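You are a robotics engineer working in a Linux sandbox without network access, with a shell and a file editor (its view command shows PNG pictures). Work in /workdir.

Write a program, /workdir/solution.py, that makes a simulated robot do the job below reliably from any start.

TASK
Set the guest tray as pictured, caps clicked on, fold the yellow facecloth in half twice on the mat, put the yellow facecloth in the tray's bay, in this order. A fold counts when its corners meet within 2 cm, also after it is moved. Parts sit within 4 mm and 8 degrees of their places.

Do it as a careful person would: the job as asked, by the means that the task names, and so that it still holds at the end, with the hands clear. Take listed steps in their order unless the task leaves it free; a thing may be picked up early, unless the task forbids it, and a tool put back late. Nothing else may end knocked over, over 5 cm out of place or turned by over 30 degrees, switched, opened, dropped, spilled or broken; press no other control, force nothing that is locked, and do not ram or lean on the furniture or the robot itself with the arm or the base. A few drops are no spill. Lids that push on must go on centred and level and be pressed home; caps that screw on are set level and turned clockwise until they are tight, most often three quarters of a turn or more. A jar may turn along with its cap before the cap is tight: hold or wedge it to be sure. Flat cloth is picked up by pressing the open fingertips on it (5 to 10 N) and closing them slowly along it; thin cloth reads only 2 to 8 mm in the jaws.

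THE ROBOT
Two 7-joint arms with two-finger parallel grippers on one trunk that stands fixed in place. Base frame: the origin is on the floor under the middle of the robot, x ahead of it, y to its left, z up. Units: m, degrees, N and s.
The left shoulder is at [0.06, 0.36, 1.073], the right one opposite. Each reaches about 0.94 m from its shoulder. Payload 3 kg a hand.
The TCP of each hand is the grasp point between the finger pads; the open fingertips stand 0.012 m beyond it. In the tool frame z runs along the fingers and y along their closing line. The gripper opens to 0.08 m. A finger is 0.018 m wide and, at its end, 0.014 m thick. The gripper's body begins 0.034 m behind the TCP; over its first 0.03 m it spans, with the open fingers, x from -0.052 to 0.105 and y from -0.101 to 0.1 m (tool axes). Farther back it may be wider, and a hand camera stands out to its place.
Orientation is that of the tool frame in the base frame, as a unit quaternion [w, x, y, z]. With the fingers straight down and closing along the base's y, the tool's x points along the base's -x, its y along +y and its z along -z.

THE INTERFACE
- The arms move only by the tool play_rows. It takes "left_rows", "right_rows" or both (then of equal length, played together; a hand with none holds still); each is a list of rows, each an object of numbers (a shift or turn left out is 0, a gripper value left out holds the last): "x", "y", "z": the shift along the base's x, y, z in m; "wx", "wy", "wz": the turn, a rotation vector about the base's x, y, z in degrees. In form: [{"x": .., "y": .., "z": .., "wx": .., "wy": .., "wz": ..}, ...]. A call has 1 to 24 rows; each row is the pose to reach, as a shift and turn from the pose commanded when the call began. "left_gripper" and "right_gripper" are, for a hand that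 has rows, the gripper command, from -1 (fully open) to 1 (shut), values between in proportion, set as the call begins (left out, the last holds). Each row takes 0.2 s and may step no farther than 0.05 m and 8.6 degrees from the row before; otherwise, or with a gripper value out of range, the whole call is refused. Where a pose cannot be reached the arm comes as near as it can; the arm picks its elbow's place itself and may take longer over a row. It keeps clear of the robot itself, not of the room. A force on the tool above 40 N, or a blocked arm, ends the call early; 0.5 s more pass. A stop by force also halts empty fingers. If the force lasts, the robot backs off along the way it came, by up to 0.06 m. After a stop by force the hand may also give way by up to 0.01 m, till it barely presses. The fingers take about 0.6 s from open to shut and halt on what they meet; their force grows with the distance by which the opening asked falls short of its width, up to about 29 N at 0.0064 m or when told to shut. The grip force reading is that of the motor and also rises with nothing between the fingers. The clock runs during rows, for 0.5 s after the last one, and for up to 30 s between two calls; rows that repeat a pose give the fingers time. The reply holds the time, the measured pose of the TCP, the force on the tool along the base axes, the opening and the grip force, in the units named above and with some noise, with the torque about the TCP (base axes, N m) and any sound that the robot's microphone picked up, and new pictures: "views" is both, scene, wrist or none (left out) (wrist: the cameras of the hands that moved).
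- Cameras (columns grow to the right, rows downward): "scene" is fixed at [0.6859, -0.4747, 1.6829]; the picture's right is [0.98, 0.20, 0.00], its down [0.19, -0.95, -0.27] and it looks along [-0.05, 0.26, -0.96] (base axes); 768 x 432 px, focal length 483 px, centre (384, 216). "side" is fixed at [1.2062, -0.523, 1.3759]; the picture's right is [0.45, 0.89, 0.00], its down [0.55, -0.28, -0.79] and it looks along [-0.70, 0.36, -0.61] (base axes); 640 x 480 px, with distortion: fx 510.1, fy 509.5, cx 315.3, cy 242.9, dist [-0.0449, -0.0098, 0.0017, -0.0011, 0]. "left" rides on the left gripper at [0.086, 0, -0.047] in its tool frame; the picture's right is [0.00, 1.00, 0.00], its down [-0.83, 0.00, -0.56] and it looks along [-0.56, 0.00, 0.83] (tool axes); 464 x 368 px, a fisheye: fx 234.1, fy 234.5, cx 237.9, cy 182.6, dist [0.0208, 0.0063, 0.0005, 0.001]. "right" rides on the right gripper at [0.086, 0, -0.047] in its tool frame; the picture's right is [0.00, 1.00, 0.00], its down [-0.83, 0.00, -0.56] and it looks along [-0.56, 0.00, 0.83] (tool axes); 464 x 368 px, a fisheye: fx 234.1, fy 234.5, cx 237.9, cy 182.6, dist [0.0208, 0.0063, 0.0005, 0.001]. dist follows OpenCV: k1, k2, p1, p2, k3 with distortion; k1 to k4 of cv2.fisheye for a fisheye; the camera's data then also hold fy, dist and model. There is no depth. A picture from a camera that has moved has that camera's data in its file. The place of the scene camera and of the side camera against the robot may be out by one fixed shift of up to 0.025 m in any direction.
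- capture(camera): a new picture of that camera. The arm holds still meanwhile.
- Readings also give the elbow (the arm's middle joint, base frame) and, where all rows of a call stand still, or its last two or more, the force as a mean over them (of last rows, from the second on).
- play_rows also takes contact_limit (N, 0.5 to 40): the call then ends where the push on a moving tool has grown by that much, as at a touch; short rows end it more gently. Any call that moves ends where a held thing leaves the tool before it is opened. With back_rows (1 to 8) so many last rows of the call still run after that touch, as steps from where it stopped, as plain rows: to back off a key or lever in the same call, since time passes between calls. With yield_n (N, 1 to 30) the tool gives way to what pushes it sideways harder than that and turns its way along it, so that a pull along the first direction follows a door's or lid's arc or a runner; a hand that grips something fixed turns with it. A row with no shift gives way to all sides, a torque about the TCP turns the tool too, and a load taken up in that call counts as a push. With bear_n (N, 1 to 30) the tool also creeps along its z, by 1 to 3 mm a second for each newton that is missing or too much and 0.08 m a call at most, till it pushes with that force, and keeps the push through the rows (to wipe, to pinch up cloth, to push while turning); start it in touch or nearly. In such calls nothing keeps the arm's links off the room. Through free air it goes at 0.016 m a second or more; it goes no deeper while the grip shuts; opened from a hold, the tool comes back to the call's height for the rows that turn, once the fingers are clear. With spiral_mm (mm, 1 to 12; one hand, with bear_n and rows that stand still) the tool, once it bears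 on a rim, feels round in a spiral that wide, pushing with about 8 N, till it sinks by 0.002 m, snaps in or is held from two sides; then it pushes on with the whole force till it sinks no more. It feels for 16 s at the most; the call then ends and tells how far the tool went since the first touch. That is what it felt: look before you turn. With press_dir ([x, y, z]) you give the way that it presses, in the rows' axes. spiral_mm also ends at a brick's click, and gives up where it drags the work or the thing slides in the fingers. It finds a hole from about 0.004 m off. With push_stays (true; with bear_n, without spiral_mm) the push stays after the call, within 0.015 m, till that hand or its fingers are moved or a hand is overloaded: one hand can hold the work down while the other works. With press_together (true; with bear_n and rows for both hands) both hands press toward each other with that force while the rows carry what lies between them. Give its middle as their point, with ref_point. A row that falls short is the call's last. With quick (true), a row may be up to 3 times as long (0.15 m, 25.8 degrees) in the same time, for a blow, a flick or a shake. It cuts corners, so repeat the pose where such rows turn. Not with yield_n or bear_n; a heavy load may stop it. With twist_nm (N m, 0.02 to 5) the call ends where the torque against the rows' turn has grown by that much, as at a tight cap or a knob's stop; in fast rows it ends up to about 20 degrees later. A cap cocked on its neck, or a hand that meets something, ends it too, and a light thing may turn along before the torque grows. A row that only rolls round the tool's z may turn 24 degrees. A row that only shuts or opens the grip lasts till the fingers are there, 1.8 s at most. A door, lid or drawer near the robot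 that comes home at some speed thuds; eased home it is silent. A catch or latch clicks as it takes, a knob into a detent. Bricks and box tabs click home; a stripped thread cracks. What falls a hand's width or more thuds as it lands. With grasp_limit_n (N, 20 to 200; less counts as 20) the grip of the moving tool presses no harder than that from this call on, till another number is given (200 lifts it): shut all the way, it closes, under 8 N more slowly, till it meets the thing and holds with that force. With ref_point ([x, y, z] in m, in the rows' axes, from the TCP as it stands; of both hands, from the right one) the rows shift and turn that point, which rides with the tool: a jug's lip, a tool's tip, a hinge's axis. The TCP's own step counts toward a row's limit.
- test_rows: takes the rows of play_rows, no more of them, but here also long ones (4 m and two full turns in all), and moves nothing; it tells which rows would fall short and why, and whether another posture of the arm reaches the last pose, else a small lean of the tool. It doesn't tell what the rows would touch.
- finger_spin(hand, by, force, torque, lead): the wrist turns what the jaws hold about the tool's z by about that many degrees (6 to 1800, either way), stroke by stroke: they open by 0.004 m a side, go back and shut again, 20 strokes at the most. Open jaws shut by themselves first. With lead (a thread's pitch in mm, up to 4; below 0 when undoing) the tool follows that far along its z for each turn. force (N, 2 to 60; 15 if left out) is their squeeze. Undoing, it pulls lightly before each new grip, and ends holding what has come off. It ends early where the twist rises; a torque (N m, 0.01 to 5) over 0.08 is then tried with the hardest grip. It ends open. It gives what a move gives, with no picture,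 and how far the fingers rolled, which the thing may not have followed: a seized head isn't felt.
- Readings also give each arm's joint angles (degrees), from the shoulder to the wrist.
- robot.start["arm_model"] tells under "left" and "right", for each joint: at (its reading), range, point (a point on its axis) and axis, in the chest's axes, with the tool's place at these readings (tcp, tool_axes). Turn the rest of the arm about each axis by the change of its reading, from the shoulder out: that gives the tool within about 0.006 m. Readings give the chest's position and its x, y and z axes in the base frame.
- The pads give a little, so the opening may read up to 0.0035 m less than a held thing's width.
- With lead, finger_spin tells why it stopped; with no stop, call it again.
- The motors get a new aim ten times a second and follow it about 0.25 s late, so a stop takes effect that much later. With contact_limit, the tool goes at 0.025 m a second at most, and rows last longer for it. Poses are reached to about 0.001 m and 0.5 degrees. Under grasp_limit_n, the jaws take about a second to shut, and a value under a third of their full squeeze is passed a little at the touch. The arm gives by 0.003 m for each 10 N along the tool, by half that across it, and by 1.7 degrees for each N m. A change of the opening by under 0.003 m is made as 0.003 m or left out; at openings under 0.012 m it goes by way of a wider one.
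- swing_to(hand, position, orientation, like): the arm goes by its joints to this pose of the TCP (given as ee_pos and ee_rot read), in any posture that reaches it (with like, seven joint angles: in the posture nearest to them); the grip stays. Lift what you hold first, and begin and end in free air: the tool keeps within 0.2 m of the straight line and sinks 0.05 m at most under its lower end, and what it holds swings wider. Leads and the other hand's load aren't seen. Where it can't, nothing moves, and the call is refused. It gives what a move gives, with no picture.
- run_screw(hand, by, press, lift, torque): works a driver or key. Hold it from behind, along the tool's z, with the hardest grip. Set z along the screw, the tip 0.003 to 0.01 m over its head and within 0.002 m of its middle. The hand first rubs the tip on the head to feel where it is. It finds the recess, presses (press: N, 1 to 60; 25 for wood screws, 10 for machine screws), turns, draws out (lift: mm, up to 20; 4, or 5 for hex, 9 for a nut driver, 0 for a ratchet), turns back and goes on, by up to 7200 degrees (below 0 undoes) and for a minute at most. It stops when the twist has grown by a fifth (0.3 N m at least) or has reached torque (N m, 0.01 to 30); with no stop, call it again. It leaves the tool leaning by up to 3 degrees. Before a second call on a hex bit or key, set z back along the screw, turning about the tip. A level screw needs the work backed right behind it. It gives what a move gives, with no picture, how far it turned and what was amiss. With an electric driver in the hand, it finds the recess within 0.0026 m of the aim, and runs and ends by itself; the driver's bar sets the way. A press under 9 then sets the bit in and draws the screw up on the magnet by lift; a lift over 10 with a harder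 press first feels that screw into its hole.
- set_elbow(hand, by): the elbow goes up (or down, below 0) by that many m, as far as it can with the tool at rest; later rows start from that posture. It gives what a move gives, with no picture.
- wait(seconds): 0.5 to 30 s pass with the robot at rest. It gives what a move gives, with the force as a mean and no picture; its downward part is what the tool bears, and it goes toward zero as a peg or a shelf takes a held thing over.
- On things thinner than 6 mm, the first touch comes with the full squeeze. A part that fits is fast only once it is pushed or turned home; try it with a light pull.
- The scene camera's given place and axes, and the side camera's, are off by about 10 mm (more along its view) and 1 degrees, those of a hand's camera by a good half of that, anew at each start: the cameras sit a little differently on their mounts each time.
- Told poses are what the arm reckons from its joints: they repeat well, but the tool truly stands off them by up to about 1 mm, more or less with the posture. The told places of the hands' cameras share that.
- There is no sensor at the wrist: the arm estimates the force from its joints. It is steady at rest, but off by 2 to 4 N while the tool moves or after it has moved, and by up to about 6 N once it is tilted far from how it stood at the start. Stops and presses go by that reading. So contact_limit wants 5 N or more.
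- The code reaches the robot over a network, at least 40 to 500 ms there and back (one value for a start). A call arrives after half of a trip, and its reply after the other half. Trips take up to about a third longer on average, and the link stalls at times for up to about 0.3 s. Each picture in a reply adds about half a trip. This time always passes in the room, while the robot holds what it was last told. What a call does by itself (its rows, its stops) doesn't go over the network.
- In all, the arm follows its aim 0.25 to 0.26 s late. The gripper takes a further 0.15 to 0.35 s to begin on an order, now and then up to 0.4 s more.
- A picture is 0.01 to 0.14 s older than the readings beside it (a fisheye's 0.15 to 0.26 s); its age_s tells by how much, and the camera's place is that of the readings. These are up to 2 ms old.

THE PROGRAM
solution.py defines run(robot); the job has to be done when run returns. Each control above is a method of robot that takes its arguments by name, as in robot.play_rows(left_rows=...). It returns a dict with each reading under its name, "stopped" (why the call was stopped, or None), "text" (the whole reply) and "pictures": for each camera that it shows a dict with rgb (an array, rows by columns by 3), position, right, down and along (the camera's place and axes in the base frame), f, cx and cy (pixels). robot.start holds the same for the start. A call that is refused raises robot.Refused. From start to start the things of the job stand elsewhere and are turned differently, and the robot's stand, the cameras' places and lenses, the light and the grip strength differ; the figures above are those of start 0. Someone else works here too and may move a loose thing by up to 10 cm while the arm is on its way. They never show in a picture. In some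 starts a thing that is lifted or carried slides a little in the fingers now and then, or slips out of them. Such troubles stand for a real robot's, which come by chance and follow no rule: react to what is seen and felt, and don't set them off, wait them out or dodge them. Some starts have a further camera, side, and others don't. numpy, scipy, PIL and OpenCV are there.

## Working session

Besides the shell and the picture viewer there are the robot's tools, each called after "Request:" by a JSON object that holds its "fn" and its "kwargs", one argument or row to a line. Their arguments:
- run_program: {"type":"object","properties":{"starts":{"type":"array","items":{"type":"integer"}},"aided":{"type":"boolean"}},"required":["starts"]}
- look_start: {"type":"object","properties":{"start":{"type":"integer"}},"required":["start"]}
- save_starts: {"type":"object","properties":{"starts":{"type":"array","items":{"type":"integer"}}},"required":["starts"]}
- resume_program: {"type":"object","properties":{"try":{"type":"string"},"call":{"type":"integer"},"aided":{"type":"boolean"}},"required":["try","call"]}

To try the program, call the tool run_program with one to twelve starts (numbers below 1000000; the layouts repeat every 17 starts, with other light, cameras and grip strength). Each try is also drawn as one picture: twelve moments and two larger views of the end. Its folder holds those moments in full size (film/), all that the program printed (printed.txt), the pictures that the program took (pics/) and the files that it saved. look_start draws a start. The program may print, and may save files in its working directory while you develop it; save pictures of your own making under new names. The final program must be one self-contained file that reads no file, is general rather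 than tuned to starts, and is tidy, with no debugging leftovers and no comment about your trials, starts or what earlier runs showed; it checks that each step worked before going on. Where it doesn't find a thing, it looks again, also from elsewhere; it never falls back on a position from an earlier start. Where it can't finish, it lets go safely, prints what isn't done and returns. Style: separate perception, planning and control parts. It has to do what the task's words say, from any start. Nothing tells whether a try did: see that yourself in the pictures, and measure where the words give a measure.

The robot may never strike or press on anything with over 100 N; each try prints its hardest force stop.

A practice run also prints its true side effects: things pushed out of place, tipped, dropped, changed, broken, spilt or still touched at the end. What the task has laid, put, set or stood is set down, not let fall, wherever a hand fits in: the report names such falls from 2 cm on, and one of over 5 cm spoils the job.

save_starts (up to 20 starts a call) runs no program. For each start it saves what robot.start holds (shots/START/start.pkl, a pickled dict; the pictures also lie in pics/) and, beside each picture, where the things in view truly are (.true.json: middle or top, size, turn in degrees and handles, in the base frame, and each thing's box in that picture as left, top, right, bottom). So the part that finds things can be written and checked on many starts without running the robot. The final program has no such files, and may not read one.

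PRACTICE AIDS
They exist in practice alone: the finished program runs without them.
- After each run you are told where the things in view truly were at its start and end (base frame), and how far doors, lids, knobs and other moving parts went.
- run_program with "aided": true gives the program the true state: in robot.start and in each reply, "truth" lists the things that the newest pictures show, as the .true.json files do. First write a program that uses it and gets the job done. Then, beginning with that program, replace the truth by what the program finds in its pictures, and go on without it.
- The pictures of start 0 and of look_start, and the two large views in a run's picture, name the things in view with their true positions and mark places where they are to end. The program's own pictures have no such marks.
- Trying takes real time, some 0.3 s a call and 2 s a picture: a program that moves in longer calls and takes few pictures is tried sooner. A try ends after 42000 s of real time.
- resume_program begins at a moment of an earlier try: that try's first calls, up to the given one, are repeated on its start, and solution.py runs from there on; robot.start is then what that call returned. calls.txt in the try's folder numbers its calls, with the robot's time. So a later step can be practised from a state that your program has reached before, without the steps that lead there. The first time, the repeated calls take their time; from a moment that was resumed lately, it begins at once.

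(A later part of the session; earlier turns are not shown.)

```bash
cd /workdir && cat src/c_find.py src/h_tray.py
```

```text
# ======================================================================================
# Perception: the mat, the tray and the parts
# ======================================================================================

ON_TABLE = (0.01, 0.01, 0, 0, 0, 0.2)
IN_JAWS = (0.001, 0.001, 0.005, 0.1, 0.1, 0.02)
SHOWS_ABOVE = {BOTTLE: 0.05, CAP: 0.004, POT: 0.015, LID: 0.007, DISH: 0.0, REST: 0.011, SOAP: 0.004}
SHARE_IN_PLACE = {BOTTLE: 0.5, CAP: 0.5, POT: 0.4, LID: 0.18, DISH: 0.45, REST: 0.4, SOAP: 0.5}
BENCH_CHART = Chart((TABLE_END, TABLE_FRONT - 0.02), (0.68, 0.2), 0.002)
MAT_CHART = Chart((-0.28, -0.28), (0.4, 0.24), 0.006)


def find_bench(views):
    """Roughly where the mat lies with the tray beside it, from pictures placed in the base frame."""
    chart = Chart((0.0, -0.8), (1.3, 0.8), 0.01)
    green, wood = (np.max([chart.of(view, view.likeness(colour), TABLE_HEIGHT) for view in views], axis=0)
                   for colour in ("mat", "wood"))
    tray_middle = TRAY_BESIDE_MAT + [np.mean(TRAY_ENDS), 0]

    def mat_weights(x, y):
        distance = box_distance(x, y, MAT_HALF)
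        return contrast((distance < 0) & (distance > -0.07), (distance > 0) & (distance < 0.04))

    def tray_weights(x, y):
        distance = box_distance(x - tray_middle[0], y - tray_middle[1], (0.17, TRAY_HALF_WIDTH))
        return contrast(distance < 0, (distance > 0) & (distance < 0.03))

    layers = [(green, mat_weights), (wood, tray_weights)]
    score, xy, yaw = chart.matches(layers, 0.6, np.arange(-180, 180, 3), 1, 0.1)[0]
    return Frame.level(*xy, TABLE_HEIGHT, yaw) if score > 0.6 else None


def calibrate(views, bench, reaches, mount=None):
    """Fit the mat's place and the hand camera's mount to pictures of the mat's edge."""
    mount = mount or Frame.of_step(np.zeros(6))
    edge = resample(rectangle(*MAT_HALF, MAT_TOP), 0.004)

    def frames(values):
        return bench @ Frame.level(values[0], values[1], 0, values[2]), mount @ Frame.of_step(values[3:])

    def trace(values, reach):
        for view in views:
            view.place(*frames(values))
        return [trace_edge(view, view.likeness("mat"), edge, reach) for view in views]

    def project(values, k, points):
        views[k].place(*frames(values))
        return views[k].project(points)

    values, _ = fit_edges(trace, project, (0.03, 0.03, 3, 0.01, 0.01, 0.02, 0.02, 0.02, 0.02), reaches)
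    shares = [clear[view.shows(edge)].mean() for view, (*_, clear) in zip(views, trace(values, 1.5))]
    return *frames(values), float(np.mean(shares))


def fit_lines(view, image, lines, frame, spread, reaches, ridge=False):
    """Fit a thing's frame to one picture; lines(frame) lists its closed lines and which points count."""
    def trace(values, reach):
        placed = frame @ Frame.of_step(values)
        pieces = []
        for loop, counts in lines(placed):
            _, *traced = trace_edge(view, image, placed(loop), reach, ridge)
            pieces.append([column[counts] for column in (loop, *traced)])
        return [[np.concatenate(column) for column in zip(*pieces)]]

    values, share = fit_edges(trace, lambda trial, _, points: view.project((frame @ Frame.of_step(trial))(points)),
                              spread, reaches, 0.0 if ridge else 1.1)
    return frame @ Frame.of_step(values), share


def outlines(view, shape, frame, above=-1.0):
    """The outline of a shape in a picture, in the shape's own frame, and where it shows the shape's colour."""
    hulls = []
    for rings in shape.solids:
        points = np.vstack(rings)
        pixels = view.project(frame(points)).astype(np.float32)
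        order = cv2.convexHull(pixels, returnPoints=False).ravel()
        hulls.append((resample(points[order], 2.0, pixels[order]), pixels[order]))
    lines = []
    for loop, own in hulls:
        counts = loop[:, 2] > above
        if shape.label:
            counts &= (loop[:, 2] < shape.label[0]) | (loop[:, 2] > shape.label[1])
        for other in (hull for _, hull in hulls if hull is not own):
            counts &= [cv2.pointPolygonTest(other, tuple(pixel), True) < -1 for pixel in view.project(frame(loop))]
        lines.append((loop, counts))
    return lines


def fit_part(view, part, frame, spread=ON_TABLE, reaches=(6, 3, 2), above=-1.0):
    """Refine where a part is. Returns its frame and the share of its outline that fits."""
    if part.shape is DISH:
        rim = [(DISH_RIM, np.ones(len(DISH_RIM), bool))]
        return fit_lines(view, view.white_ridges, lambda _: rim, frame, spread, reaches, ridge=True)
    if part.shape.is_round:
        spread = (*spread[:5], 0)
    return fit_lines(view, view.likeness(part.colour), lambda placed: outlines(view, part.shape, placed, above),
                     frame, spread, reaches)


def search_part(view, part, support):
    """Places in a picture where the part may stand, as (share that fits, frame), the best first.

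    support(xy) is the height of what it would stand on.
    """
    shape = part.shape
    image = view.likeness(part.colour) if part.colour else np.clip(view.white_ridges, 0, 1)

    def weights(x, y):
        distance = np.hypot(x, y) - shape.radius if shape.is_round else box_distance(x, y, shape.half)
        band = (distance > 0.002) & (distance < 0.008)
        if shape.hollow:
            return contrast((distance < 0) & (distance > -0.004), band | (np.abs(distance + 0.009) < 0.003))
        return contrast(distance < 0, band)

    chart = BENCH_CHART.of(view, image, 0.062 if shape is BOTTLE else shape.height)
    yaws = [0] if shape.is_round else np.arange(0, 180, 10)
    found = []
    for score, xy, yaw in BENCH_CHART.matches([(chart, weights)], shape.radius + 0.012, yaws, 3, shape.half[1]):
        if score > 0.15:
            frame, share = fit_part(view, part, Frame.level(*xy, support(xy), yaw))
            found.append((share, frame))
    return sorted(found, key=lambda entry: -entry[0])


def fit_tray(view, frame, hidden=None):
    """Refine where the tray is. Returns its frame and the share of its rims in sight that fits."""
    def in_sight(points):
        return view.shows(points) & (hidden is None or view.sample(hidden, view.project(points), 1) == 0)

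    return fit_lines(view, view.ridges, lambda placed: [(rim, in_sight(placed(rim))) for rim in TRAY_RIMS],
                     frame, (0.01, 0.01, 0, 0, 0, 0.05), (5, 3, 2), ridge=True)


def search_tray(view, support):
    """The tray's likeliest frame in a picture that shows most of it, and the share that fits."""
    chart = Chart((-0.35, -0.25), (0.75, 0.3), 0.003)

    def rims(x, y):
        walls = np.abs(box_distance(np.abs(x) - 0.085, y, (0.085, TRAY_HALF_WIDTH))) < 0.003
        return contrast(walls, np.zeros_like(walls))

    def body(x, y):
        distance = box_distance(x, y, (0.172, TRAY_HALF_WIDTH))
        return contrast(distance < 0, (distance > 0.004) & (distance < 0.02))

    wood = view.likeness("wood")
    layers = [(chart.of(view, wood, TRAY_WALL), body), (chart.of(view, np.clip(view.ridges, 0, 1) * wood, TRAY_WALL), rims)]
    fits = []
    for _, middle, yaw in chart.matches(layers, 0.22, np.arange(-40, 41, 2), 2, 0.02):
        xy = middle - 0.085 * direction(yaw)
        fits.append(fit_tray(view, Frame.level(*xy, support(middle), yaw)))
    return max(fits, key=lambda fit: fit[1])


def silhouette(view, points):
    """The pixels that the hull of these points covers."""
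    mask = np.zeros(view.light.shape, np.uint8)
    cv2.fillConvexPoly(mask, cv2.convexHull(np.round(view.project(points)).astype(np.int32)), 1)
    return mask


def cloth_mask(view):
    """The pixels of the cloth, with its white stripes."""
    yellow = (view.likeness("yellow") > 0.82).astype(np.uint8)
    count, labels, stats, _ = cv2.connectedComponentsWithStats(cv2.morphologyEx(yellow, cv2.MORPH_CLOSE, disc(9)))
    return labels == 1 + np.argmax(stats[1:, cv2.CC_STAT_AREA]) if count > 1 else labels > 0


def disc(radius):
    return cv2.getStructuringElement(cv2.MORPH_ELLIPSE, (2 * radius + 1,) * 2)


class Scene:
    """What is known of the bench: the tray, the loose and the placed parts, and what else is in the way."""

    def __init__(self):
        self.tray = None
        self.loose = {}
        self.placed = {}
        self.cloth = np.zeros((0, 3))
        self.clutter = np.zeros((0, 3))

    @staticmethod
    def ground(xy):
        return MAT_TOP if box_distance(*xy, MAT_HALF) < 0 else 0.0

    def over_tray(self, xy, margin=0.0):
        x, y, _ = self.tray.local([*xy, 0])
        return box_distance(x - np.mean(TRAY_ENDS), y, (0.17, TRAY_HALF_WIDTH)) < margin

    def support(self, xy):
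        return TRAY_FLOOR - self.tray.local([*xy, 0])[2] if self.over_tray(xy) else self.ground(xy)

    def place_of(self, part):
        """Where a part belongs: in its holder, or squarely on the part that bears it."""
        if part.base in self.placed:
            return self.tray @ self.placed[part.base] @ Frame.level(0, 0, part.place[2] - part.base.place[2], 0)
        return self.tray @ Frame.level(*part.place, 0)

    def frames(self):
        return {**self.loose, **{part: self.tray @ frame for part, frame in self.placed.items()}}

    def expect_tray(self, xy, yaw):
        """Stand the tray on its feet there; with one end on the mat it slopes a little."""
        near, far = (self.ground(xy + x * direction(yaw)) for x in TRAY_FEET)
        slope = (far - near) / (TRAY_FEET[1] - TRAY_FEET[0])
        self.tray = Frame.level(*xy, near - slope * TRAY_FEET[0], yaw) @ Frame.of_step([0, 0, 0, 0, -slope, 0])

    def see_tray(self, view, search=True):
        """Update the tray from a picture; tells whether it was found."""
        hidden = np.zeros(view.light.shape, np.uint8)
        for part, frame in self.frames().items():
            hidden |= silhouette(view, frame(part.shape.skin)) * (part in self.placed)
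        frame, share = fit_tray(view, self.tray, hidden) if self.tray else (None, 0.0)
        if share < 0.55 and search:
            frame, share = search_tray(view, self.ground)
        if share >= (0.55 if search else 0.4):
            self.expect_tray(frame.xy, frame.yaw)
        return share >= (0.55 if search else 0.4)

    def see_placed(self, view, part, limit):
        """Update a part that should stand within that distance of its place; tells whether it does."""
        place = self.place_of(part)
        frame, share = fit_part(view, part, place, above=SHOWS_ABOVE[part.shape])
        error = place.inverse() @ frame
        NOTE('see_placed', part.name, share, error.xy, error.yaw)
        there = share >= SHARE_IN_PLACE[part.shape] and length(error.xy) < limit and abs(error.yaw) < 6
        if there:
            self.placed[part] = self.tray.inverse() @ frame
        return there

    def see_cloth(self, view):
        """Update the area that the cloth covers; tells whether it was found."""
        xy = MAT_CHART.xy[MAT_CHART.of(view, cloth_mask(view), 0.015) > 0.5]
        self.cloth = np.column_stack([xy, np.full(len(xy), 0.05)])
        return len(xy) * MAT_CHART.cell ** 2 > 0.008

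    def _is_other_part(self, view, part, frame):
        """Whether a match lies on a taller part that is known to be there."""
        middle = tuple(view.project(frame([0, 0, part.shape.height])))
        return any(cv2.pointPolygonTest(cv2.convexHull(view.project(place(other.shape.skin)).astype(np.float32)),
                                        middle, False) > 0
                   for other, place in self.frames().items()
                   if other is not part and other.shape.height > 1.5 * part.shape.height and other.colour == part.colour)

    def _find(self, view, part):
        """The part's best match in a picture, as (share that fits, frame), or None."""
        if part in self.loose and view.shows(self.loose[part].origin):
            frame, share = fit_part(view, part, self.loose[part])
            if share >= part.shape.sure and length(frame.xy - self.loose[part].xy) < 0.008:
                return share, frame
        matches = [(share, frame) for share, frame in search_part(view, part, self.support)
                   if share >= part.shape.sure and not self._is_other_part(view, part, frame)]
        return matches[0] if matches else None

    def survey(self, views):
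        """Find all parts that are not placed anew, each from the picture that shows it best."""
        self.loose = {}
        for part in KIT:
            matches = [(share - 0.5 * length(frame.xy - view.frame.xy), frame) for view in views
                       if part not in self.placed and (match := self._find(view, part)) for share, frame in [match]]
            if matches:
                self.loose[part] = max(matches, key=lambda match: match[0])[1]
        self.clutter = np.vstack([self._clutter(view, views) for view in views])

    def see_part(self, view, wanted):
        """Update one part from a close picture, and any other that has plainly moved. Tells whether it was found."""
        for part in [part for part in self.loose if part is not wanted]:
            match = self._find(view, part)
            if match and match[0] > max(0.85, part.shape.sure) and length(match[1].xy - self.loose[part].xy) > 0.008:
                self.loose[part] = match[1]
        match = self._find(view, wanted)
        if match:
            self.loose[wanted] = match[1]
        return match is not None

    def _clutter(self, view, views):
        """Points on the edges of unknown things, for the cells that this picture sees most steeply."""
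        known = silhouette(view, self.tray(np.vstack(TRAY_RIMS + [TRAY_RIMS[k] * [1, 1, 0] for k in (0, 1)])))
        for part, frame in self.loose.items():
            known |= silhouette(view, frame(part.shape.skin))
        smooth = cv2.GaussianBlur(view.light, (0, 0), 0.8)
        edges = np.hypot(cv2.Sobel(smooth, -1, 1, 0), cv2.Sobel(smooth, -1, 0, 1)) > 0.42
        chart = BENCH_CHART.of(view, edges & (cv2.dilate(known, disc(6)) == 0), 0.015) > 0.5
        chart = cv2.morphologyEx(cv2.morphologyEx(chart.astype(np.uint8), cv2.MORPH_CLOSE, disc(6)), cv2.MORPH_OPEN, disc(3))
        xy = BENCH_CHART.xy[chart > 0]
        steepest = np.argmin([np.linalg.norm(xy - other.frame.xy, axis=1) for other in views], axis=0) == views.index(view)
        xy = xy[steepest & (xy[:, 0] > MAT_HALF[0] + 0.03) & (xy[:, 1] > TABLE_FRONT + 0.015) & (xy[:, 1] < 0.16)]
        return np.vstack([np.column_stack([xy[::3], np.full(len(xy[::3]), z)]) for z in (0.008, 0.022)])


# ======================================================================================
# The job: setting the tray
# ======================================================================================

TRAY_ON_MAT = Frame.level(-0.068, 0.078, MAT_TOP, 0)
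HOVER = 0.08
ENTRY = {BOTTLE: 0.018, CAP: 0.012, POT: 0.0105, LID: 0.007, DISH: 0.0055, REST: 0.015, SOAP: 0.004}
SEATED = {BOTTLE: 0.006, CAP: 0.007, POT: 0.004, LID: 0.0035, DISH: 0.002, REST: 0.0105, SOAP: 0.003}
HOME_PRESS = 28


class TraySetter:
    """Slides the tray onto the mat, where all its places are in reach, fills it and slides it back."""

    def __init__(self, worker):
        self.worker, self.rig, self.scene, self.planner = worker, worker.rig, worker.scene, worker.planner
        self.home = None

    def fetch_tray(self):
        if not self.worker.find(KIT) and self.scene.tray is None:
            raise Trouble("the tray was not found")
        self.park_cloth()
        self.worker.find_tray()
        self.home = self.scene.tray
        self.slide_tray(TRAY_ON_MAT, 0.012)

    def return_tray(self):
        if self.home is not None:
            self.worker.find_tray()
            self.slide_tray(self.home, 0.008)

    def park_cloth(self):
        """Move the heap of cloth to the front of the mat, out of the tray's way."""
        for attempt in range(5):
            self.worker.find_cloth()
            cloth = self.scene.cloth[:, :2]
            in_lane = cloth[cloth[:, 1] > LANE_EDGE]
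            NOTE("cloth", len(cloth), len(in_lane), cloth.min(0), cloth.max(0))
            if len(in_lane) < 3:
                return
            if attempt == 0 or len(in_lane) > len(cloth) / 4:
                self.shift_cloth(*self.planner.parking(cloth))
            else:
                tip = in_lane[np.argmax(in_lane[:, 1])]
                spot = cloth[np.linalg.norm(cloth - tip, axis=1) < 0.045].mean(0)
                self.shift_cloth(Frame.level(*spot, 0, 0), Frame.level(spot[0], spot[1] + LANE_EDGE - tip[1] - 0.04, 0, 0))
        raise Trouble("the cloth could not be cleared out of the tray's way")

    def shift_cloth(self, start, goal):
        self.worker.go(pose(start.xy, 0.09, start.yaw), FULL_OPENING)
        self.worker.lower(pose(start.xy, 0.018, start.yaw), 14)
        self.rig.grip([HAND], 0.006)
        yaw = self.worker.pose[3] + wrap(goal.yaw - start.yaw)
        self.rig.move(HAND, at_height(self.worker.pose, 0.06), pose(goal.xy, 0.06, yaw), step=0.025)
        self.worker.lower(pose(goal.xy, 0.024, yaw))
        self.rig.grip([HAND], 0.07)
        self.worker.rise(0.08)

    def slide_tray(self, goal, tolerance):
        """Draw the tray by its near wall, lifted over the mat's edge, while its far end slides."""
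        for _ in range(5):
            error = goal.inverse() @ self.scene.tray
            NOTE("tray error", error.xy, error.yaw)
            if length(error.xy) < tolerance and abs(error.yaw) < 300 * tolerance:
                return
            start, end = (pose(frame([TRAY_ENDS[0], 0, 0]), frame.origin[2] + 0.0205, frame.yaw + 90) for frame in (self.scene.tray, goal))
            self.worker.go(raised(start, 0.04), 0.03)
            if self.worker.lower(start, 10) < 0.003:
                self.rig.grip([HAND])
                if self.rig.width(HAND) > 0.002:
                    lift = [0, 0, 0.016, 0, 0, 2.7]
                    self.rig.move(HAND, start + lift, step=0.008) or self.rig.move(HAND, end + lift, step=0.02, contact_limit=20)
                    self.rig.move(HAND, pose(self.worker.pose, end[2], self.worker.pose[3]), step=0.006, contact_limit=14)
                    self.scene.expect_tray(self.worker.pose[:2] - TRAY_ENDS[0] * direction(goal.yaw), goal.yaw)
                self.rig.grip([HAND], 0.03)
            self.worker.rise(0.06)
            self.worker.find_tray()
        raise Trouble("the tray could not be slid")

    def set_part(self, part):
        """Bring one part to its place, by way of a free spot if it cannot be held fit for that where it stands."""
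        for _ in range(12):
            if part not in self.scene.loose and not self.worker.find([part]):
                raise Trouble(f"the {part.name} was not found")
            moves = self.planner.into_place(part) or self.planner.aside(part) or self.planner.unblock(part)
            if not moves:
                raise Trouble(f"the {part.name} cannot be reached")
            move = moves[0]
            NOTE("move", move.part.name, move.final, move.grasp.pose, move.grasp.opening, move.goal.xy)
            if (held := self.take(move)) is None:
                continue
            if not move.final:
                self.set_aside(move, held)
            elif self.insert(move, held):
                return
        raise Trouble(f"the {part.name} would not go into its place")

    def take(self, move):
        """Have a close look at a part and grip it. Returns its frame in the tool, or None."""
        part, grasp = move.part, move.grasp
        expected = self.scene.loose[part]
        self.worker.go(raised(grasp.on(expected), HOVER), grasp.opening)
        if not self.scene.see_part(self.worker.look(), part):
            del self.scene.loose[part]
            return None
        CHECK("seen", part, self.scene.loose[part])
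        change = expected.inverse() @ self.scene.loose[part]
        if length(change.xy) > 0.008 or (not part.shape.is_round and abs(change.yaw) > 6):
            return None
        target = grasp.on(expected @ Frame.level(*change.origin, 0 if part.shape.is_round else change.yaw))
        if self.worker.lower(target, 10) < 0.002:
            self.rig.grip([HAND])
            if -0.0045 < self.rig.width(HAND) - grasp.width < 0.003 and self.rig.width(HAND) > 0.0008:
                off = self.rig.frame(HAND).local(target[:3]) * [1, 0, 1]
                return Frame(off, np.eye(3)) @ grasp.held()
            self.rig.grip([HAND], grasp.opening)
        self.worker.rise(HOVER)
        return None

    def hand_for(self, frame, held):
        return (frame @ held.inverse()).hand_pose(self.worker.pose[3])

    def carry(self, move, held, height):
        """Bring the part over its goal. Tells whether it is still in the hand."""
        width = self.rig.width(HAND)
        stopped = self.worker.rise(0.012) or self.worker.go(raised(self.hand_for(move.goal, held), height), load=(move.part, held))
        del self.scene.loose[move.part]
        return not stopped and abs(self.rig.width(HAND) - width) < 0.003 and self.rig.width(HAND) > 0.0008

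    def let_go(self, move):
        self.rig.grip([HAND], min(move.grasp.width + 0.007, FULL_OPENING))
        self.worker.rise(HOVER)

    def set_aside(self, move, held):
        if self.carry(move, held, 0.015):
            self.worker.lower(raised(self.hand_for(move.goal, held), -0.002), 7)
            self.scene.loose[move.part] = move.goal
        self.let_go(move)

    def insert(self, move, held):
        """Put a held part into its place and let go. Tells whether it is seen to sit there."""
        part = move.part
        turn = self.scene.place_of(part).inverse() @ move.goal
        if not self.carry(move, held, ENTRY[part.shape] + 0.025):
            self.let_go(move)
            return False
        for _ in range(3):
            view = self.worker.look()
            NOTE("tray seen", self.scene.see_tray(view, search=False))
            CHECK("tray", None, self.scene.tray)
            if part.shape in (CAP, LID):
                NOTE("base seen", self.scene.see_placed(view, part.base, 0.005))
                CHECK("base", part.base, self.scene.frames()[part.base])
            frame, share = fit_part(view, part, self.rig.frame(HAND) @ held, IN_JAWS)
            CHECK("held", part, self.rig.frame(HAND) @ held)
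            CHECK("refit %.2f %s" % (share, np.round(((self.rig.frame(HAND) @ held).inverse() @ frame).origin * 1000, 1)), part, frame)
            target = self.hand_for(self.scene.place_of(part) @ turn, held)
            if self.seat(part, target):
                break
            self.rig.move(HAND, raised(target, ENTRY[part.shape] + 0.025), step=0.02, hold=1)
        self.let_go(move)
        view = self.worker.look()
        self.scene.see_tray(view, search=False)
        there = self.scene.see_placed(view, part, 0.0045)
        NOTE("placed", part.name, there)
        CHECK("placed", part, self.scene.frames().get(part, self.scene.place_of(part)))
        self.scene.placed.setdefault(part, self.scene.tray.inverse() @ self.scene.place_of(part))
        return True

    def seat(self, part, target):
        """Lower a held part into its holder, feeling for the way in if it meets the rim. Tells whether it went in."""
        self.rig.move(HAND, raised(target, ENTRY[part.shape] + 0.005), step=0.02, hold=1)
        gap = self.worker.lower(raised(target, -0.002), 7) - 0.002
        NOTE("gap", gap)
        if gap > SEATED[part.shape]:
            self.rig.stay([HAND], 3, bear_n=9, spiral_mm=5)
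            gap = self.worker.pose[2] - target[2]
            NOTE("gap after spiral", gap)
        if gap > SEATED[part.shape]:
            return False
        if part.shape in (CAP, LID):
            self.rig.stay([HAND], 10, bear_n=HOME_PRESS)
            NOTE("gap after press", self.worker.pose[2] - target[2])
        return True
```

```bash
cd /workdir && for s in 1 2 4 5 6 8 10 11 12 13; do echo "== $s"; grep -E '^> (TRIAL|nopose)|STOP|reach,|TROUBLE' runs/017_start$s/log.txt | grep -v "contact_limit" | cut -c1-330; grep -c '^> look' runs/017_start$s/log.txt; done; cat looks.py clo.py off.py
```

```text
== 1
 #77 n=7 t=181.4 {'left_gripper': 1.0, 'right_gripper': 1.0, 'bear_n': 8} l [0.5128, -0.0233, 0.7592] F[-0.2, -2.6, 0.3] w3.9 g44 r [0.509, -0.2533, 0.7604] F[1.1, -0.9, 1.2] w5.7 g6 STOP stopped in row 1 (right hand): the force on the tool passed its limit at 57 N (the readings are from after the stop); the commanded pose is no
> TRIAL op 44 over -4 side 14 press 8 wipe 40 w [0.0039, 0.0057] held [[-2.0, 13.0, 22.0], [-1.0, 8.0, 19.0]] open [[-4.0, 8.0, 49.0], [-4.0, 7.0, 43.0]] end [[49.0, 13.0, 17.0], [44.0, 10.0, 23.0]] base moved 14.0
> TRIAL op 44 over -7 side 14 press 8 wipe 40 w [0.0027, 0.0041] held [[-1.0, 8.0, 29.0], [-1.0, 13.0, 17.0]] open [[-5.0, 9.0, 38.0], [-10.0, 14.0, 19.0]] end [[44.0, 12.0, 12.0], [56.0, 12.0, 19.0]] base moved 17.0
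9
== 2
 #66 n=14 t=135.6  l [0.5321, -0.0609, 0.9979] F[0.9, 1.4, -1.4] w4.3 g41 r [0.569, -0.2604, 0.9989] F[1.7, -2.8, 1.3] w0.0 g32 STOP stopped in row 12 (right hand): the held thing left the tool; the commanded pose is now the measured one stopped in row 12 (right hand): the held thing left the tool; the commanded pose is now the 
 #149 n=13 t=331.8 {'right_gripper': -1.0} r [0.3725, -0.2142, 1.016] F[3.9, -1.7, 0.9] w79.9 g0  right hand out of reach, approached as far as the arm can: row 9 (row 9: the arm would meet the other arm; short by 0.021 m and 3.0 degrees)
TROUBLE the cloth would not lie flat
10
== 4
 #63 n=7 t=114.1 {'left_gripper': 1.0, 'right_gripper': 1.0, 'bear_n': 8} l [0.2949, -0.0191, 0.7556] F[-1.3, 0.7, -0.6] w12.1 g1 r [0.4397, -0.1995, 0.7596] F[2.0, -1.0, 0.7] w19.1 g1 STOP stopped in row 1 (left hand): the force on the tool passed its limit at 40 N (the readings are from after the stop); the commanded pose is n
> TRIAL op 52 over -1 side 14 press 8 wipe 40 w [0.0077, 0.0068] held [[-10.0, 16.0, 10.0], [0.0, 14.0, 16.0]] open [[-12.0, 16.0, 16.0], [-11.0, 18.0, 20.0]] end [[67.0, 17.0, 11.0], [61.0, 16.0, 23.0]] base moved 20.0
> TRIAL op 52 over -1 side 14 press 8 wipe 0 w [0.0119, 0.0108] held [[-3.0, 15.0, 15.0], [-1.0, 11.0, 15.0]] open [[-12.0, 15.0, 22.0], [-12.0, 14.0, 24.0]] end [[-10.0, 19.0, 19.0], [-8.0, 18.0, 18.0]] base moved 18.0
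 #222 n=12 t=458.6 {'right_gripper': -1.0} r [0.3413, -0.2089, 1.0159] F[0.2, -1.6, -0.2] w79.9 g0  right hand out of reach, approached as far as the arm can: row 7 (row 7: the arm would meet the other arm; short by 0.024 m and 2.0 degrees) | stops so far: 1, the hardest at 40 N
 #239 n=14 t=496.4 {'left_gripper': -0.25, 'right_gripper': -0.25} l [0.3428, 0.0595, 0.9474] F[-1.4, -0.6, -0.4] w50.6 g0 r [0.3789, -0.0731, 0.9462] F[0.5, -0.4, 0.6] w49.9 g0 STOP stopped in row 8 (left hand): the force on the tool passed its limit at 45 N (the readings are from after the stop); the commanded pose is now the 
 #240 n=10 t=497.4  l [0.3577, 0.053, 0.924] F[-0.5, 0.5, -0.1] w50.6 g0 r [0.375, -0.0812, 0.9233] F[1.6, -0.9, -0.6] w49.9 g0 STOP stopped in row 3 (left hand): the arm was blocked (hand on the other arm); the commanded pose is now the measured one stops so far: 3, the hardest at 45 N | stopped in row 3 (left hand): the arm wa
 #243 n=7 t=500.9  l [0.3558, 0.0524, 0.8673] F[-1.3, 1.1, -0.2] w50.6 g0  left hand out of reach, approached as far as the arm can: row 1 (row 1: the arm would meet the other arm; short by 0.004 m and 0.0 degrees) | stops so far: 3, the hardest at 45 N
 #250 n=6 t=506.3 {'right_gripper': -0.25} r [0.3756, -0.0606, 0.9523] F[0.8, -0.6, 0.4] w49.9 g0 STOP stopped in row 4 (left hand): the force on the tool passed its limit at 58 N (the readings are from after the stop) (hand on the other arm); the commanded pose is now the measured one stops so far: 4, the hardest at 58 N | stop
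 #251 n=8 t=507.5  r [0.3643, -0.0571, 0.9256] F[1.0, 0.4, 0.8] w49.9 g0 STOP stopped in row 4 (left hand): the force on the tool passed its limit at 57 N (the readings are from after the stop) (hand on the other arm); the commanded pose is now the measured one stops so far: 5, the hardest at 58 N | stopped in row 4 (left hand):
 #253 n=4 t=510.4  r [0.3696, -0.0539, 0.9013] F[1.0, 1.0, -0.1] w49.9 g0 STOP stopped in row 4 (left hand): the force on the tool passed its limit at 50 N (the readings are from after the stop) (hand on the other arm); the commanded pose is now the measured one stops so far: 6, the hardest at 58 N | stopped in row 4 (left hand)
 #254 n=10 t=511.5  l [0.3261, 0.085, 0.8453] F[-2.7, 5.3, -3.1] w50.6 g0 STOP stopped in row 3 (left hand): the force on the tool passed its limit at 46 N (the readings are from after the stop) (hand on the other arm); the commanded pose is now the measured one stops so far: 7, the hardest at 58 N | stopped in row 3 (left hand)
 #275 n=20 t=537.1  r [0.3491, -0.0558, 0.8177] F[17.3, -17.5, 14.3] w5.7 g6  right hand out of reach, approached as far as the arm can: row 18 (row 18: the arm would meet the other arm; short by 0.014 m and 0.0 degrees) | stops so far: 7, the hardest at 58 N
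 #278 n=8 t=541.0  l [0.3115, 0.0935, 0.8767] F[-14.1, 15.3, -12.8] w50.6 g0  left hand out of reach, approached as far as the arm can: row 2 (row 2: the arm would meet the other arm; short by 0.006 m and 2.0 degrees) | stops so far: 7, the hardest at 58 N
 #280 n=13 t=544.2 {'right_gripper': -1.0} r [0.3397, -0.0532, 0.9791] F[1.1, -0.3, -0.6] w79.6 g0  right hand out of reach, approached as far as the arm can: row 2 (row 2: the arm would meet the other arm; short by 0.038 m and 0.0 degrees) | stops so far: 7, the hardest at 58 N
 #295 n=20 t=563.6  r [0.3523, -0.0615, 0.8211] F[9.7, -10.6, 6.7] w8.4 g24  right hand out of reach, approached as far as the arm can: row 18 (row 18: the arm would meet the other arm; short by 0.027 m and 0.0 degrees) | stops so far: 7, the hardest at 58 N
TROUBLE the cloth would not lie flat
18
== 5
 #56 n=14 t=131.1 {'left_gripper': -0.25, 'right_gripper': -0.25} l [0.4181, 0.0853, 0.9419] F[-0.8, 1.7, 1.2] w50.0 g0 r [0.4888, -0.2061, 0.9043] F[0.6, 0.9, 1.9] w49.9 g0 STOP stopped in row 11 (left hand): the force on the tool passed its limit at 92 N (the readings are from after the stop); the commanded pose is now the mea
 #57 n=9 t=132.3  l [0.4255, 0.0727, 0.9435] F[1.5, 1.6, 0.6] w50.0 g0 r [0.4914, -0.2085, 0.8976] F[3.3, 0.2, -1.9] w49.9 g0 STOP stopped in row 2 (left hand): the force on the tool passed its limit at 54 N (the readings are from after the stop); the commanded pose is now the measured one stops so far: 2, the hardest at 92 N | 
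 #59 n=4 t=135.5  l [0.4289, 0.0748, 0.9405] F[0.4, 2.0, 1.5] w50.0 g0 r [0.4894, -0.2079, 0.8901] F[-0.2, 0.1, 0.4] w49.9 g0 STOP stopped in row 3 (left hand): the force on the tool passed its limit at 46 N (the readings are from after the stop); the commanded pose is now the measured one stops so far: 3, the hardest at 92 N | 
> TRIAL op 52 over -1 side 8 press 8 wipe 40 w [0.0061, 0.0061] held [[-2.0, 1.0, 8.0], [-10.0, 8.0, 11.0]] open [[-5.0, 1.0, 15.0], [-9.0, 7.0, 17.0]] end [[5.0, 6.0, 17.0], [28.0, 2.0, 19.0]] base moved 22.0
> TRIAL op 44 over -4 side 14 press 8 wipe 0 w [0.0035, 0.0042] held [[-0.0, 17.0, 27.0], [1.0, 8.0, 18.0]] open [[8.0, 13.0, 46.0], [-5.0, -12.0, 50.0]] end [[41.0, 17.0, 13.0], [50.0, 10.0, 24.0]] base moved 14.0
 #182 n=13 t=441.5 {'right_gripper': -1.0} r [0.3687, -0.2179, 1.0156] F[0.0, 0.1, 1.4] w80.0 g0  right hand out of reach, approached as far as the arm can: row 9 (row 9: the arm would meet the other arm; short by 0.03 m and 4.0 degrees) | stops so far: 3, the hardest at 92 N
> TRIAL op 52 over -7 side 8 press 8 wipe 0 w [0.0041, 0.0039] held [[-1.0, 7.0, 18.0], [2.0, 6.0, 16.0]] open [[1.0, -14.0, 50.0], [6.0, -0.0, 38.0]] end [[37.0, 7.0, 26.0], [32.0, 9.0, 18.0]] base moved 17.0
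11
== 6
 #44 n=5 t=98.8 {'right_gripper': 0.85} r [0.3946, -0.11, 0.7631] F[0.1, -2.1, 2.7] w6.7 g12 STOP stopped in row 4 (right hand): the held thing left the tool; the commanded pose is now the measured one stopped in row 4 (right hand): the held thing left the tool; the commanded pose is now the measured one
> TRIAL op 44 over -4 side 14 press 8 wipe 0 w [0.0049, 0.0045] held [[-1.0, 8.0, 14.0], [-1.0, 13.0, 20.0]] open [[-6.0, 5.0, 49.0], [-1.0, 13.0, 47.0]] end [[51.0, 9.0, 24.0], [46.0, 15.0, 15.0]] base moved 16.0
> TRIAL op 52 over -4 side 14 press 8 wipe 0 w [0.0085, 0.0063] held [[-1.0, 9.0, 16.0], [-1.0, 14.0, 17.0]] open [[-11.0, 14.0, 24.0], [-9.0, 12.0, 21.0]] end [[4.0, 13.0, 31.0], [5.0, 12.0, 28.0]] base moved 23.0
 #203 n=13 t=439.4 {'right_gripper': -1.0} r [0.3022, -0.143, 0.8929] F[-0.6, -1.9, 0.0] w79.6 g0  right hand out of reach, approached as far as the arm can: row 2 (row 2: the arm would meet the other arm; short by 0.022 m and 0.0 degrees)
 #268 n=13 t=583.6 {'right_gripper': -1.0} r [0.3002, -0.146, 0.8983] F[0.6, -3.4, -0.7] w79.9 g0  right hand out of reach, approached as far as the arm can: row 2 (row 2: the arm would meet the other arm; short by 0.018 m and 0.0 degrees)
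TROUBLE the cloth would not lie flat
17
== 8
> TRIAL op 52 over -7 side 8 press 8 wipe 40 w [0.0027, 0.0043] held [[-0.0, 2.0, 43.0], [-1.0, 7.0, 18.0]] open [[23.0, -3.0, 52.0], [7.0, -19.0, 56.0]] end [[52.0, 6.0, 12.0], [54.0, 2.0, 24.0]] base moved 13.0
> TRIAL op 44 over -7 side 14 press 8 wipe 40 w [0.0045, 0.0045] held [[-1.0, 7.0, 16.0], [-1.0, 13.0, 14.0]] open [[3.0, -25.0, 49.0], [10.0, 5.0, 51.0]] end [[51.0, 9.0, 23.0], [35.0, 16.0, 17.0]] base moved 17.0
 #174 n=13 t=374.5  l [0.3165, 0.0216, 0.8325] F[0.8, 1.1, -1.4] w2.3 g25 r [0.3212, -0.1837, 0.8327] F[1.6, 0.8, -0.3] w0.0 g20 STOP stopped in row 3 (right hand): the held thing left the tool; the commanded pose is now the measured one stopped in row 3 (right hand): the held thing left the tool; the commanded pose is now the m
 #195 n=13 t=428.4  l [0.5972, 0.0161, 1.0198] F[-0.1, -0.1, -1.2] w5.2 g18 r [0.616, -0.1802, 1.0259] F[1.9, 1.5, -0.4] w8.1 g15  left hand out of reach, approached as far as the arm can: row 13 (row 13: the arm would meet the other arm; short by 0.02 m and 3.0 degrees)
 #203 n=12 t=449.6 {'right_gripper': -1.0} r [0.3373, -0.1683, 1.0162] F[1.7, 1.2, -0.8] w79.9 g0  right hand out of reach, approached as far as the arm can: row 7 (row 7: the arm would meet the other arm; short by 0.034 m and 3.0 degrees)
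 #249 n=12 t=553.1 {'right_gripper': -1.0} r [0.3359, -0.1739, 1.0157] F[0.6, 0.0, 0.9] w79.9 g0  right hand out of reach, approached as far as the arm can: row 7 (row 7: the arm would meet the other arm; short by 0.035 m and 3.0 degrees)
> TRIAL op 52 over -1 side 8 press 8 wipe 0 w [0.0056, 0.0056] held [[-5.0, 9.0, 8.0], [-14.0, 9.0, 15.0]] open [[-6.0, 9.0, 18.0], [-26.0, 9.0, 17.0]] end [[-1.0, 10.0, 18.0], [-26.0, 10.0, 21.0]] base moved 22.0
16
== 10
 #96 n=13 t=224.3 {'right_gripper': -1.0} r [0.2947, -0.1516, 0.9019] F[0.2, 0.2, 0.3] w79.9 g0  right hand out of reach, approached as far as the arm can: row 2 (row 2: the arm would meet the other arm; short by 0.015 m and 0.0 degrees)
 #116 n=13 t=274.4 {'right_gripper': -1.0} r [0.3035, -0.1451, 0.9308] F[-0.1, 0.2, -0.2] w79.9 g0  right hand out of reach, approached as far as the arm can: row 3 (row 3: the arm would meet the other arm; short by 0.018 m and 0.0 degrees)
 #134 n=11 t=308.0 {'left_gripper': -0.3, 'right_gripper': -0.3} l [0.3624, 0.0477, 0.9726] F[-2.0, -2.5, 2.6] w53.1 g0 r [0.4605, -0.1561, 0.9567] F[0.5, 0.8, -0.6] w51.8 g0  left hand out of reach, approached as far as the arm can: row 4 (row 4: the arm would meet the other arm; short by 0.033 m and 3.0 degrees)
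> TRIAL op 52 over -1 side 8 press 8 wipe 0 w [0.0043, 0.0] held [[-1.0, -3.0, 13.0], [-162.0, -73.0, 6.0]] open [[-7.0, 2.0, 24.0], [-162.0, -73.0, 6.0]] end [[-3.0, 28.0, 10.0], [-162.0, -73.0, 6.0]] base moved 21.0
 #200 n=13 t=459.2 {'right_gripper': -1.0} r [0.3015, -0.1465, 0.9127] F[-0.3, -1.6, -0.5] w79.9 g0  right hand out of reach, approached as far as the arm can: row 3 (row 3: the arm would meet the other arm; short by 0.036 m and 0.0 degrees)
> TRIAL op 52 over -1 side 14 press 8 wipe 0 w [0.0125, 0.0046] held [[-3.0, 12.0, 15.0], [-10.0, 12.0, 10.0]] open [[-7.0, 9.0, 19.0], [-14.0, 9.0, 18.0]] end [[-9.0, 10.0, 19.0], [-14.0, 8.0, 20.0]] base moved 20.0
15
== 11
 #60 n=3 t=133.0  r [0.3689, -0.0779, 0.8804] F[-3.2, -0.1, -1.9] w50.4 g0  right hand out of reach, approached as far as the arm can: row 2 (row 2: the arm would meet the other arm; short by 0.029 m and 0.0 degrees)
 #61 n=13 t=134.4 {'right_gripper': -1.0} r [0.369, -0.078, 0.8804] F[-3.0, -0.3, -1.9] w79.9 g0  right hand out of reach, approached as far as the arm can: row 1 (row 1: the arm would meet the other arm; short by 0.034 m and 0.0 degrees)
 #123 n=14 t=278.2 {'right_gripper': -1.0} r [0.4347, -0.1021, 1.0153] F[-5.4, -2.3, 0.8] w79.9 g0  right hand out of reach, approached as far as the arm can: row 7 (row 7: the arm would meet the other arm; short by 0.019 m and 5.0 degrees)
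> TRIAL op 44 over -7 side 14 press 8 wipe 0 w [0.0043, 0.0026] held [[-1.0, 8.0, 11.0], [1.0, 14.0, 17.0]] open [[5.0, 3.0, 46.0], [8.0, 16.0, 30.0]] end [[32.0, 14.0, 17.0], [14.0, 19.0, 20.0]] base moved 17.0
TROUBLE the cloth would not lie flat
16
== 12
 #66 n=14 t=139.7 {'right_gripper': -1.0} r [0.3643, -0.0816, 0.8853] F[-0.5, -0.8, -2.0] w79.9 g0  right hand out of reach, approached as far as the arm can: row 2 (row 2: the arm would meet the other arm; short by 0.032 m and 0.0 degrees)
> TRIAL op 52 over -7 side 14 press 8 wipe 40 w [0.0043, 0.0043] held [[-1.0, 14.0, 20.0], [0.0, 11.0, 18.0]] open [[-10.0, 12.0, 35.0], [-6.0, 15.0, 27.0]] end [[50.0, 13.0, 15.0], [45.0, 12.0, 21.0]] base moved 19.0
 #123 n=12 t=275.7 {'left_gripper': -0.1, 'right_gripper': -0.1} l [0.4114, 0.0912, 0.9719] F[1.3, 0.0, -0.2] w44.0 g0 r [0.5256, -0.084, 0.9581] F[0.0, 0.6, -0.8] w43.7 g0  left hand out of reach, approached as far as the arm can: row 4 (row 4: the arm would meet the other arm; short by 0.022 m and 2.0 degrees)
 #134 n=14 t=310.4 {'right_gripper': -1.0} r [0.4259, -0.1037, 1.0162] F[-1.4, -1.1, -0.8] w79.7 g0  right hand out of reach, approached as far as the arm can: row 7 (row 7: the arm would meet the other arm; short by 0.011 m and 2.0 degrees)
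> TRIAL op 44 over -7 side 8 press 8 wipe 0 w [0.0035, 0.0043] held [[-0.0, 2.0, 18.0], [0.0, 8.0, 16.0]] open [[22.0, -26.0, 51.0], [12.0, 2.0, 47.0]] end [[49.0, 4.0, 19.0], [35.0, 11.0, 17.0]] base moved 18.0
 #182 n=12 t=417.0 {'left_gripper': -0.3, 'right_gripper': -0.3} l [0.3494, 0.1203, 1.0001] F[0.5, -1.3, 0.0] w52.9 g0 r [0.5279, -0.0487, 0.9888] F[0.7, 0.7, -1.1] w51.8 g0  left hand out of reach, approached as far as the arm can: row 2 (row 2: the arm would meet the other arm; short by 0.023 m and 3.0 degrees)
 #183 n=18 t=418.0  l [0.3647, 0.1116, 0.9888] F[1.0, 0.4, -1.3] w52.9 g0 r [0.5263, -0.0583, 0.9766] F[0.2, 1.3, -0.8] w51.8 g0  left hand out of reach, approached as far as the arm can: row 1 (row 1: the arm would meet the other arm; short by 0.003 m and 0.0 degrees)
 #184 n=18 t=418.9  l [0.3648, 0.1113, 0.9889] F[1.1, 0.4, -1.5] w52.9 g0 r [0.525, -0.0667, 0.9676] F[-0.1, 0.5, -0.9] w51.8 g0  left hand out of reach, approached as far as the arm can: row 1 (row 1: the arm would meet the other arm; short by 0.02 m and 2.0 degrees)
> TRIAL op 52 over -4 side 8 press 8 wipe 0 w [0.0529, 0.0518] held [[-355.0, 107.0, 6.0], [-116.0, 135.0, 11.0]] open [[-355.0, 107.0, 6.0], [-116.0, 135.0, 11.0]] end [[-355.0, 107.0, 6.0], [-116.0, 135.0, 11.0]] base moved 0.0
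11
== 13
> TRIAL op 52 over -1 side 14 press 8 wipe 40 w [0.0054, 0.0065] held [[-14.0, 11.0, 16.0], [-3.0, 15.0, 9.0]] open [[-13.0, 11.0, 20.0], [-11.0, 14.0, 20.0]] end [[85.0, 4.0, 6.0], [84.0, 8.0, 11.0]] base moved 21.0
 #183 n=15 t=400.1  l [0.6938, -0.1011, 1.0085] F[-0.4, 1.1, -0.3] w3.6 g23 r [0.5849, -0.2472, 1.011] F[-0.9, 2.0, 0.0] w5.0 g23  left hand out of reach, approached as far as the arm can: row 13 (row 13: the arm would meet the other arm; short by 0.014 m and 3.0 degrees)
 #191 n=14 t=421.0 {'right_gripper': -1.0} r [0.367, -0.0775, 0.8825] F[-0.4, -0.3, -0.3] w79.9 g0  right hand out of reach, approached as far as the arm can: row 2 (row 2: the arm would meet the other arm; short by 0.034 m and 0.0 degrees)
 #278 n=15 t=621.4  l [0.6598, -0.0769, 0.9927] F[-0.9, -0.3, -0.3] w7.2 g5 r [0.5573, -0.219, 0.9969] F[0.6, 1.3, -0.2] w5.4 g16  left hand out of reach, approached as far as the arm can: row 11 (row 11: the arm would meet the other arm; short by 0.012 m and 3.0 degrees)
TROUBLE the cloth would not lie flat
16
"looks.py RUN[_starts] [scale] : montage of cloth looks"
from clo import *
a=sys.argv[1].split('_'); sc=float(sys.argv[2]) if len(sys.argv)>2 else .6
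tagp=sys.argv[3] if len(sys.argv)>3 else 'look'
runs=sorted(glob.glob(f'runs/{int(a[0]):03d}_start*')); 
if len(a)>1: runs=[f'runs/{int(a[0]):03d}_start{k}' for k in a[1].split(',')]
ims=[];lab=[];cols=int(1560/(420*sc))
for r in runs:
    r=r.split('/')[1]; L=open(f'runs/{r}/log.txt').read().split('\n')
    for d in load(r):
        if not d['tag'].startswith(tuple(tagp.split(','))): continue
        im,s=draw(d,scale=sc)
        i=[k for k,l in enumerate(L) if l.startswith(' #%d '%d['n'])][0]
        for l in L[i+1:i+5]:
            if l.startswith('> grip'):
                for side,p in eval('['+l[7:].replace(') (','),(')+']'):
                    c=np.array([(p[0]+.21),(.18-p[1])])*1000*sc; e=direction(p[3]+90)*[1,-1]*20*sc
                    cv2.line(im,tuple((c-e).astype(int)),tuple((c+e).astype(int)),(0,0,0) if side=='left' else (0,80,255),2)
        ims.append(im); lab.append(r.split('start')[1]+' '+d['tag']+' %.2f'%(s.area/.0625))
    while len(ims)%cols and len(runs)>1 and len(ims)%cols>cols-2: ims.append(ims[0]*0); lab.append('')
tile(ims,cols,labels=lab)
from off import *
def draw(d,xr=(-.21,.21),yr=(-.22,.18),scale=1.0):
    v=view_of(d); s=ClothSight(v); res=.001/scale
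    im=ortho(v,xr,yr,.009,res).copy(); px=lambda p:(int((p[0]-xr[0])/res),int((yr[1]-p[1])/res))
    for p in s.outline: cv2.circle(im,px(p),0,(0,0,255),1)
    for t in s.tips:
        if t.merit>0: cv2.line(im,px(t.xy),px(t.xy+.02*direction(t.inward)),(255,0,255),1); cv2.putText(im,'%.1f'%t.merit,px(t.xy),0,.45,(0,255,255),1)
    b=Frame(*d['bench'])
    for x in d['truth'] or []:
      if 'cloth' in x['name']:
       for k,c in enumerate(x['own_corners']):
        q=b.local(c); q=v.frame.origin+(q-v.frame.origin)*(.009-v.frame.origin[2])/(q[2]-v.frame.origin[2]); cv2.circle(im,px(q),4,(255,0,0),1); cv2.putText(im,str(k),np.add(px(q),(-12,-5)),0,.4,(255,0,0),1)
    return im,s
if __name__=='__main__':
  ims=[];lab=[]
  for r in sorted(glob.glob('runs/013_start*')):
    r=r.split('/')[1]
    L=open(f'runs/{r}/log.txt').read().split('\n')
    n=[int(L[i-1].split()[0][1:]) for i,l in enumerate(L) if l.startswith('> cloth') and 'capture' in L[i-1]][-1]
    ims.append(draw(cap(r,n),(-.21,.17),(-.24,.02))[0]); lab.append(r+' %d'%n)
  tile(ims,4,labels=lab)
"offline helpers"
import glob,pickle,numpy as np,cv2,importlib,sys
import lib; from lib import *
def load(run,tag=None,camera='right'):
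    out=[]
    for f in sorted(glob.glob(f'runs/{run}/d/*.pkl')):
        d=pickle.load(open(f,'rb'))
        if d['camera']==camera and (tag is None or d['tag']==tag): d['n']=int(f.split('/')[-1][:-4]); out.append(d)
    return out
def true_bench(k):
    import tr; m=tr.truth(k%17)['mat']; return Frame.level(*m['top'][:2],.74,m['yaw'])
def ortho(v,xr,yr,z,res=.0005,img=None,frame=None):
    X,Y=np.meshgrid(np.arange(xr[0],xr[1],res),np.arange(yr[1],yr[0],-res)); P=np.stack([X,Y,X*0+z],-1)
    if frame is not None: P=frame(P)
    uv=v.project(P).astype(np.float32); return cv2.remap(v.rgb if img is None else img,uv[...,0],uv[...,1],cv2.INTER_CUBIC)
def tile(ims,cols,name='v/a.png',labels=None):
    H=max(i.shape[0] for i in ims); W=max(i.shape[1] for i in ims); out=np.zeros((H*-(-len(ims)//cols),W*cols,3),np.uint8)
    for k,i in enumerate(ims):
        if i.dtype!=np.uint8: i=np.clip(i*255,0,255).astype(np.uint8)
        if i.ndim==2: i=np.dstack([i]*3)
        i=i.copy()
        if labels: cv2.putText(i,str(labels[k]),(3,12),0,.42,(0,0,0),3); cv2.putText(i,str(labels[k]),(3,12),0,.42,(255,255,0),1)
        out[k//cols*H:k//cols*H+i.shape[0],k%cols*W:k%cols*W+i.shape[1]]=i
    cv2.imwrite(name,out[:,:,::-1])
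NAMES={'teal bottle':'shampoo bottle','pink bottle':'lotion bottle','cream bottle':'shower gel bottle','orange bottle':'bath oil bottle','soap':'guest soap'}
def true_parts(k):
    import json; b=true_bench(k); out={}
    for c in('scene','side'):
        T=json.load(open(f'/workdir/shots/{k%17}/pics/000_{c}.true.json'))['things']; caps=[x for x in T if x['name']=='bottle cap']
        for p in KIT:
            if p.shape is CAP: t=[caps[KIT.index(p)-4]] if len(caps)==4 else []
            else: t=[x for x in T if x['name']==NAMES.get(p.name,p.name)]
            if t: out.setdefault(p,Frame.level(*b.local(t[0]['centre'])[:2],0,t[0]['yaw']-b.yaw))
    return out
np.set_printoptions(suppress=True,precision=2,linewidth=200)

def view_of(d):
    m=d['mounts'].get(d['camera']); return View(d['picture'],Frame(*d['bench']),m and Frame(*m),d['greys'].get(d['camera']))
def cap(run,n):
    d=pickle.load(open(glob.glob(f'/workdir/runs/{run}/d/{n:03d}.pkl')[0],'rb')); d['n']=n; return d
lib.NOTE=lambda *a:None
```

```bash
cd /workdir && time ./py looks.py 17_13,2,11 .5 look,folded
```

```text
real	0m4.405s
user	0m3.989s
sys	0m0.627s
```

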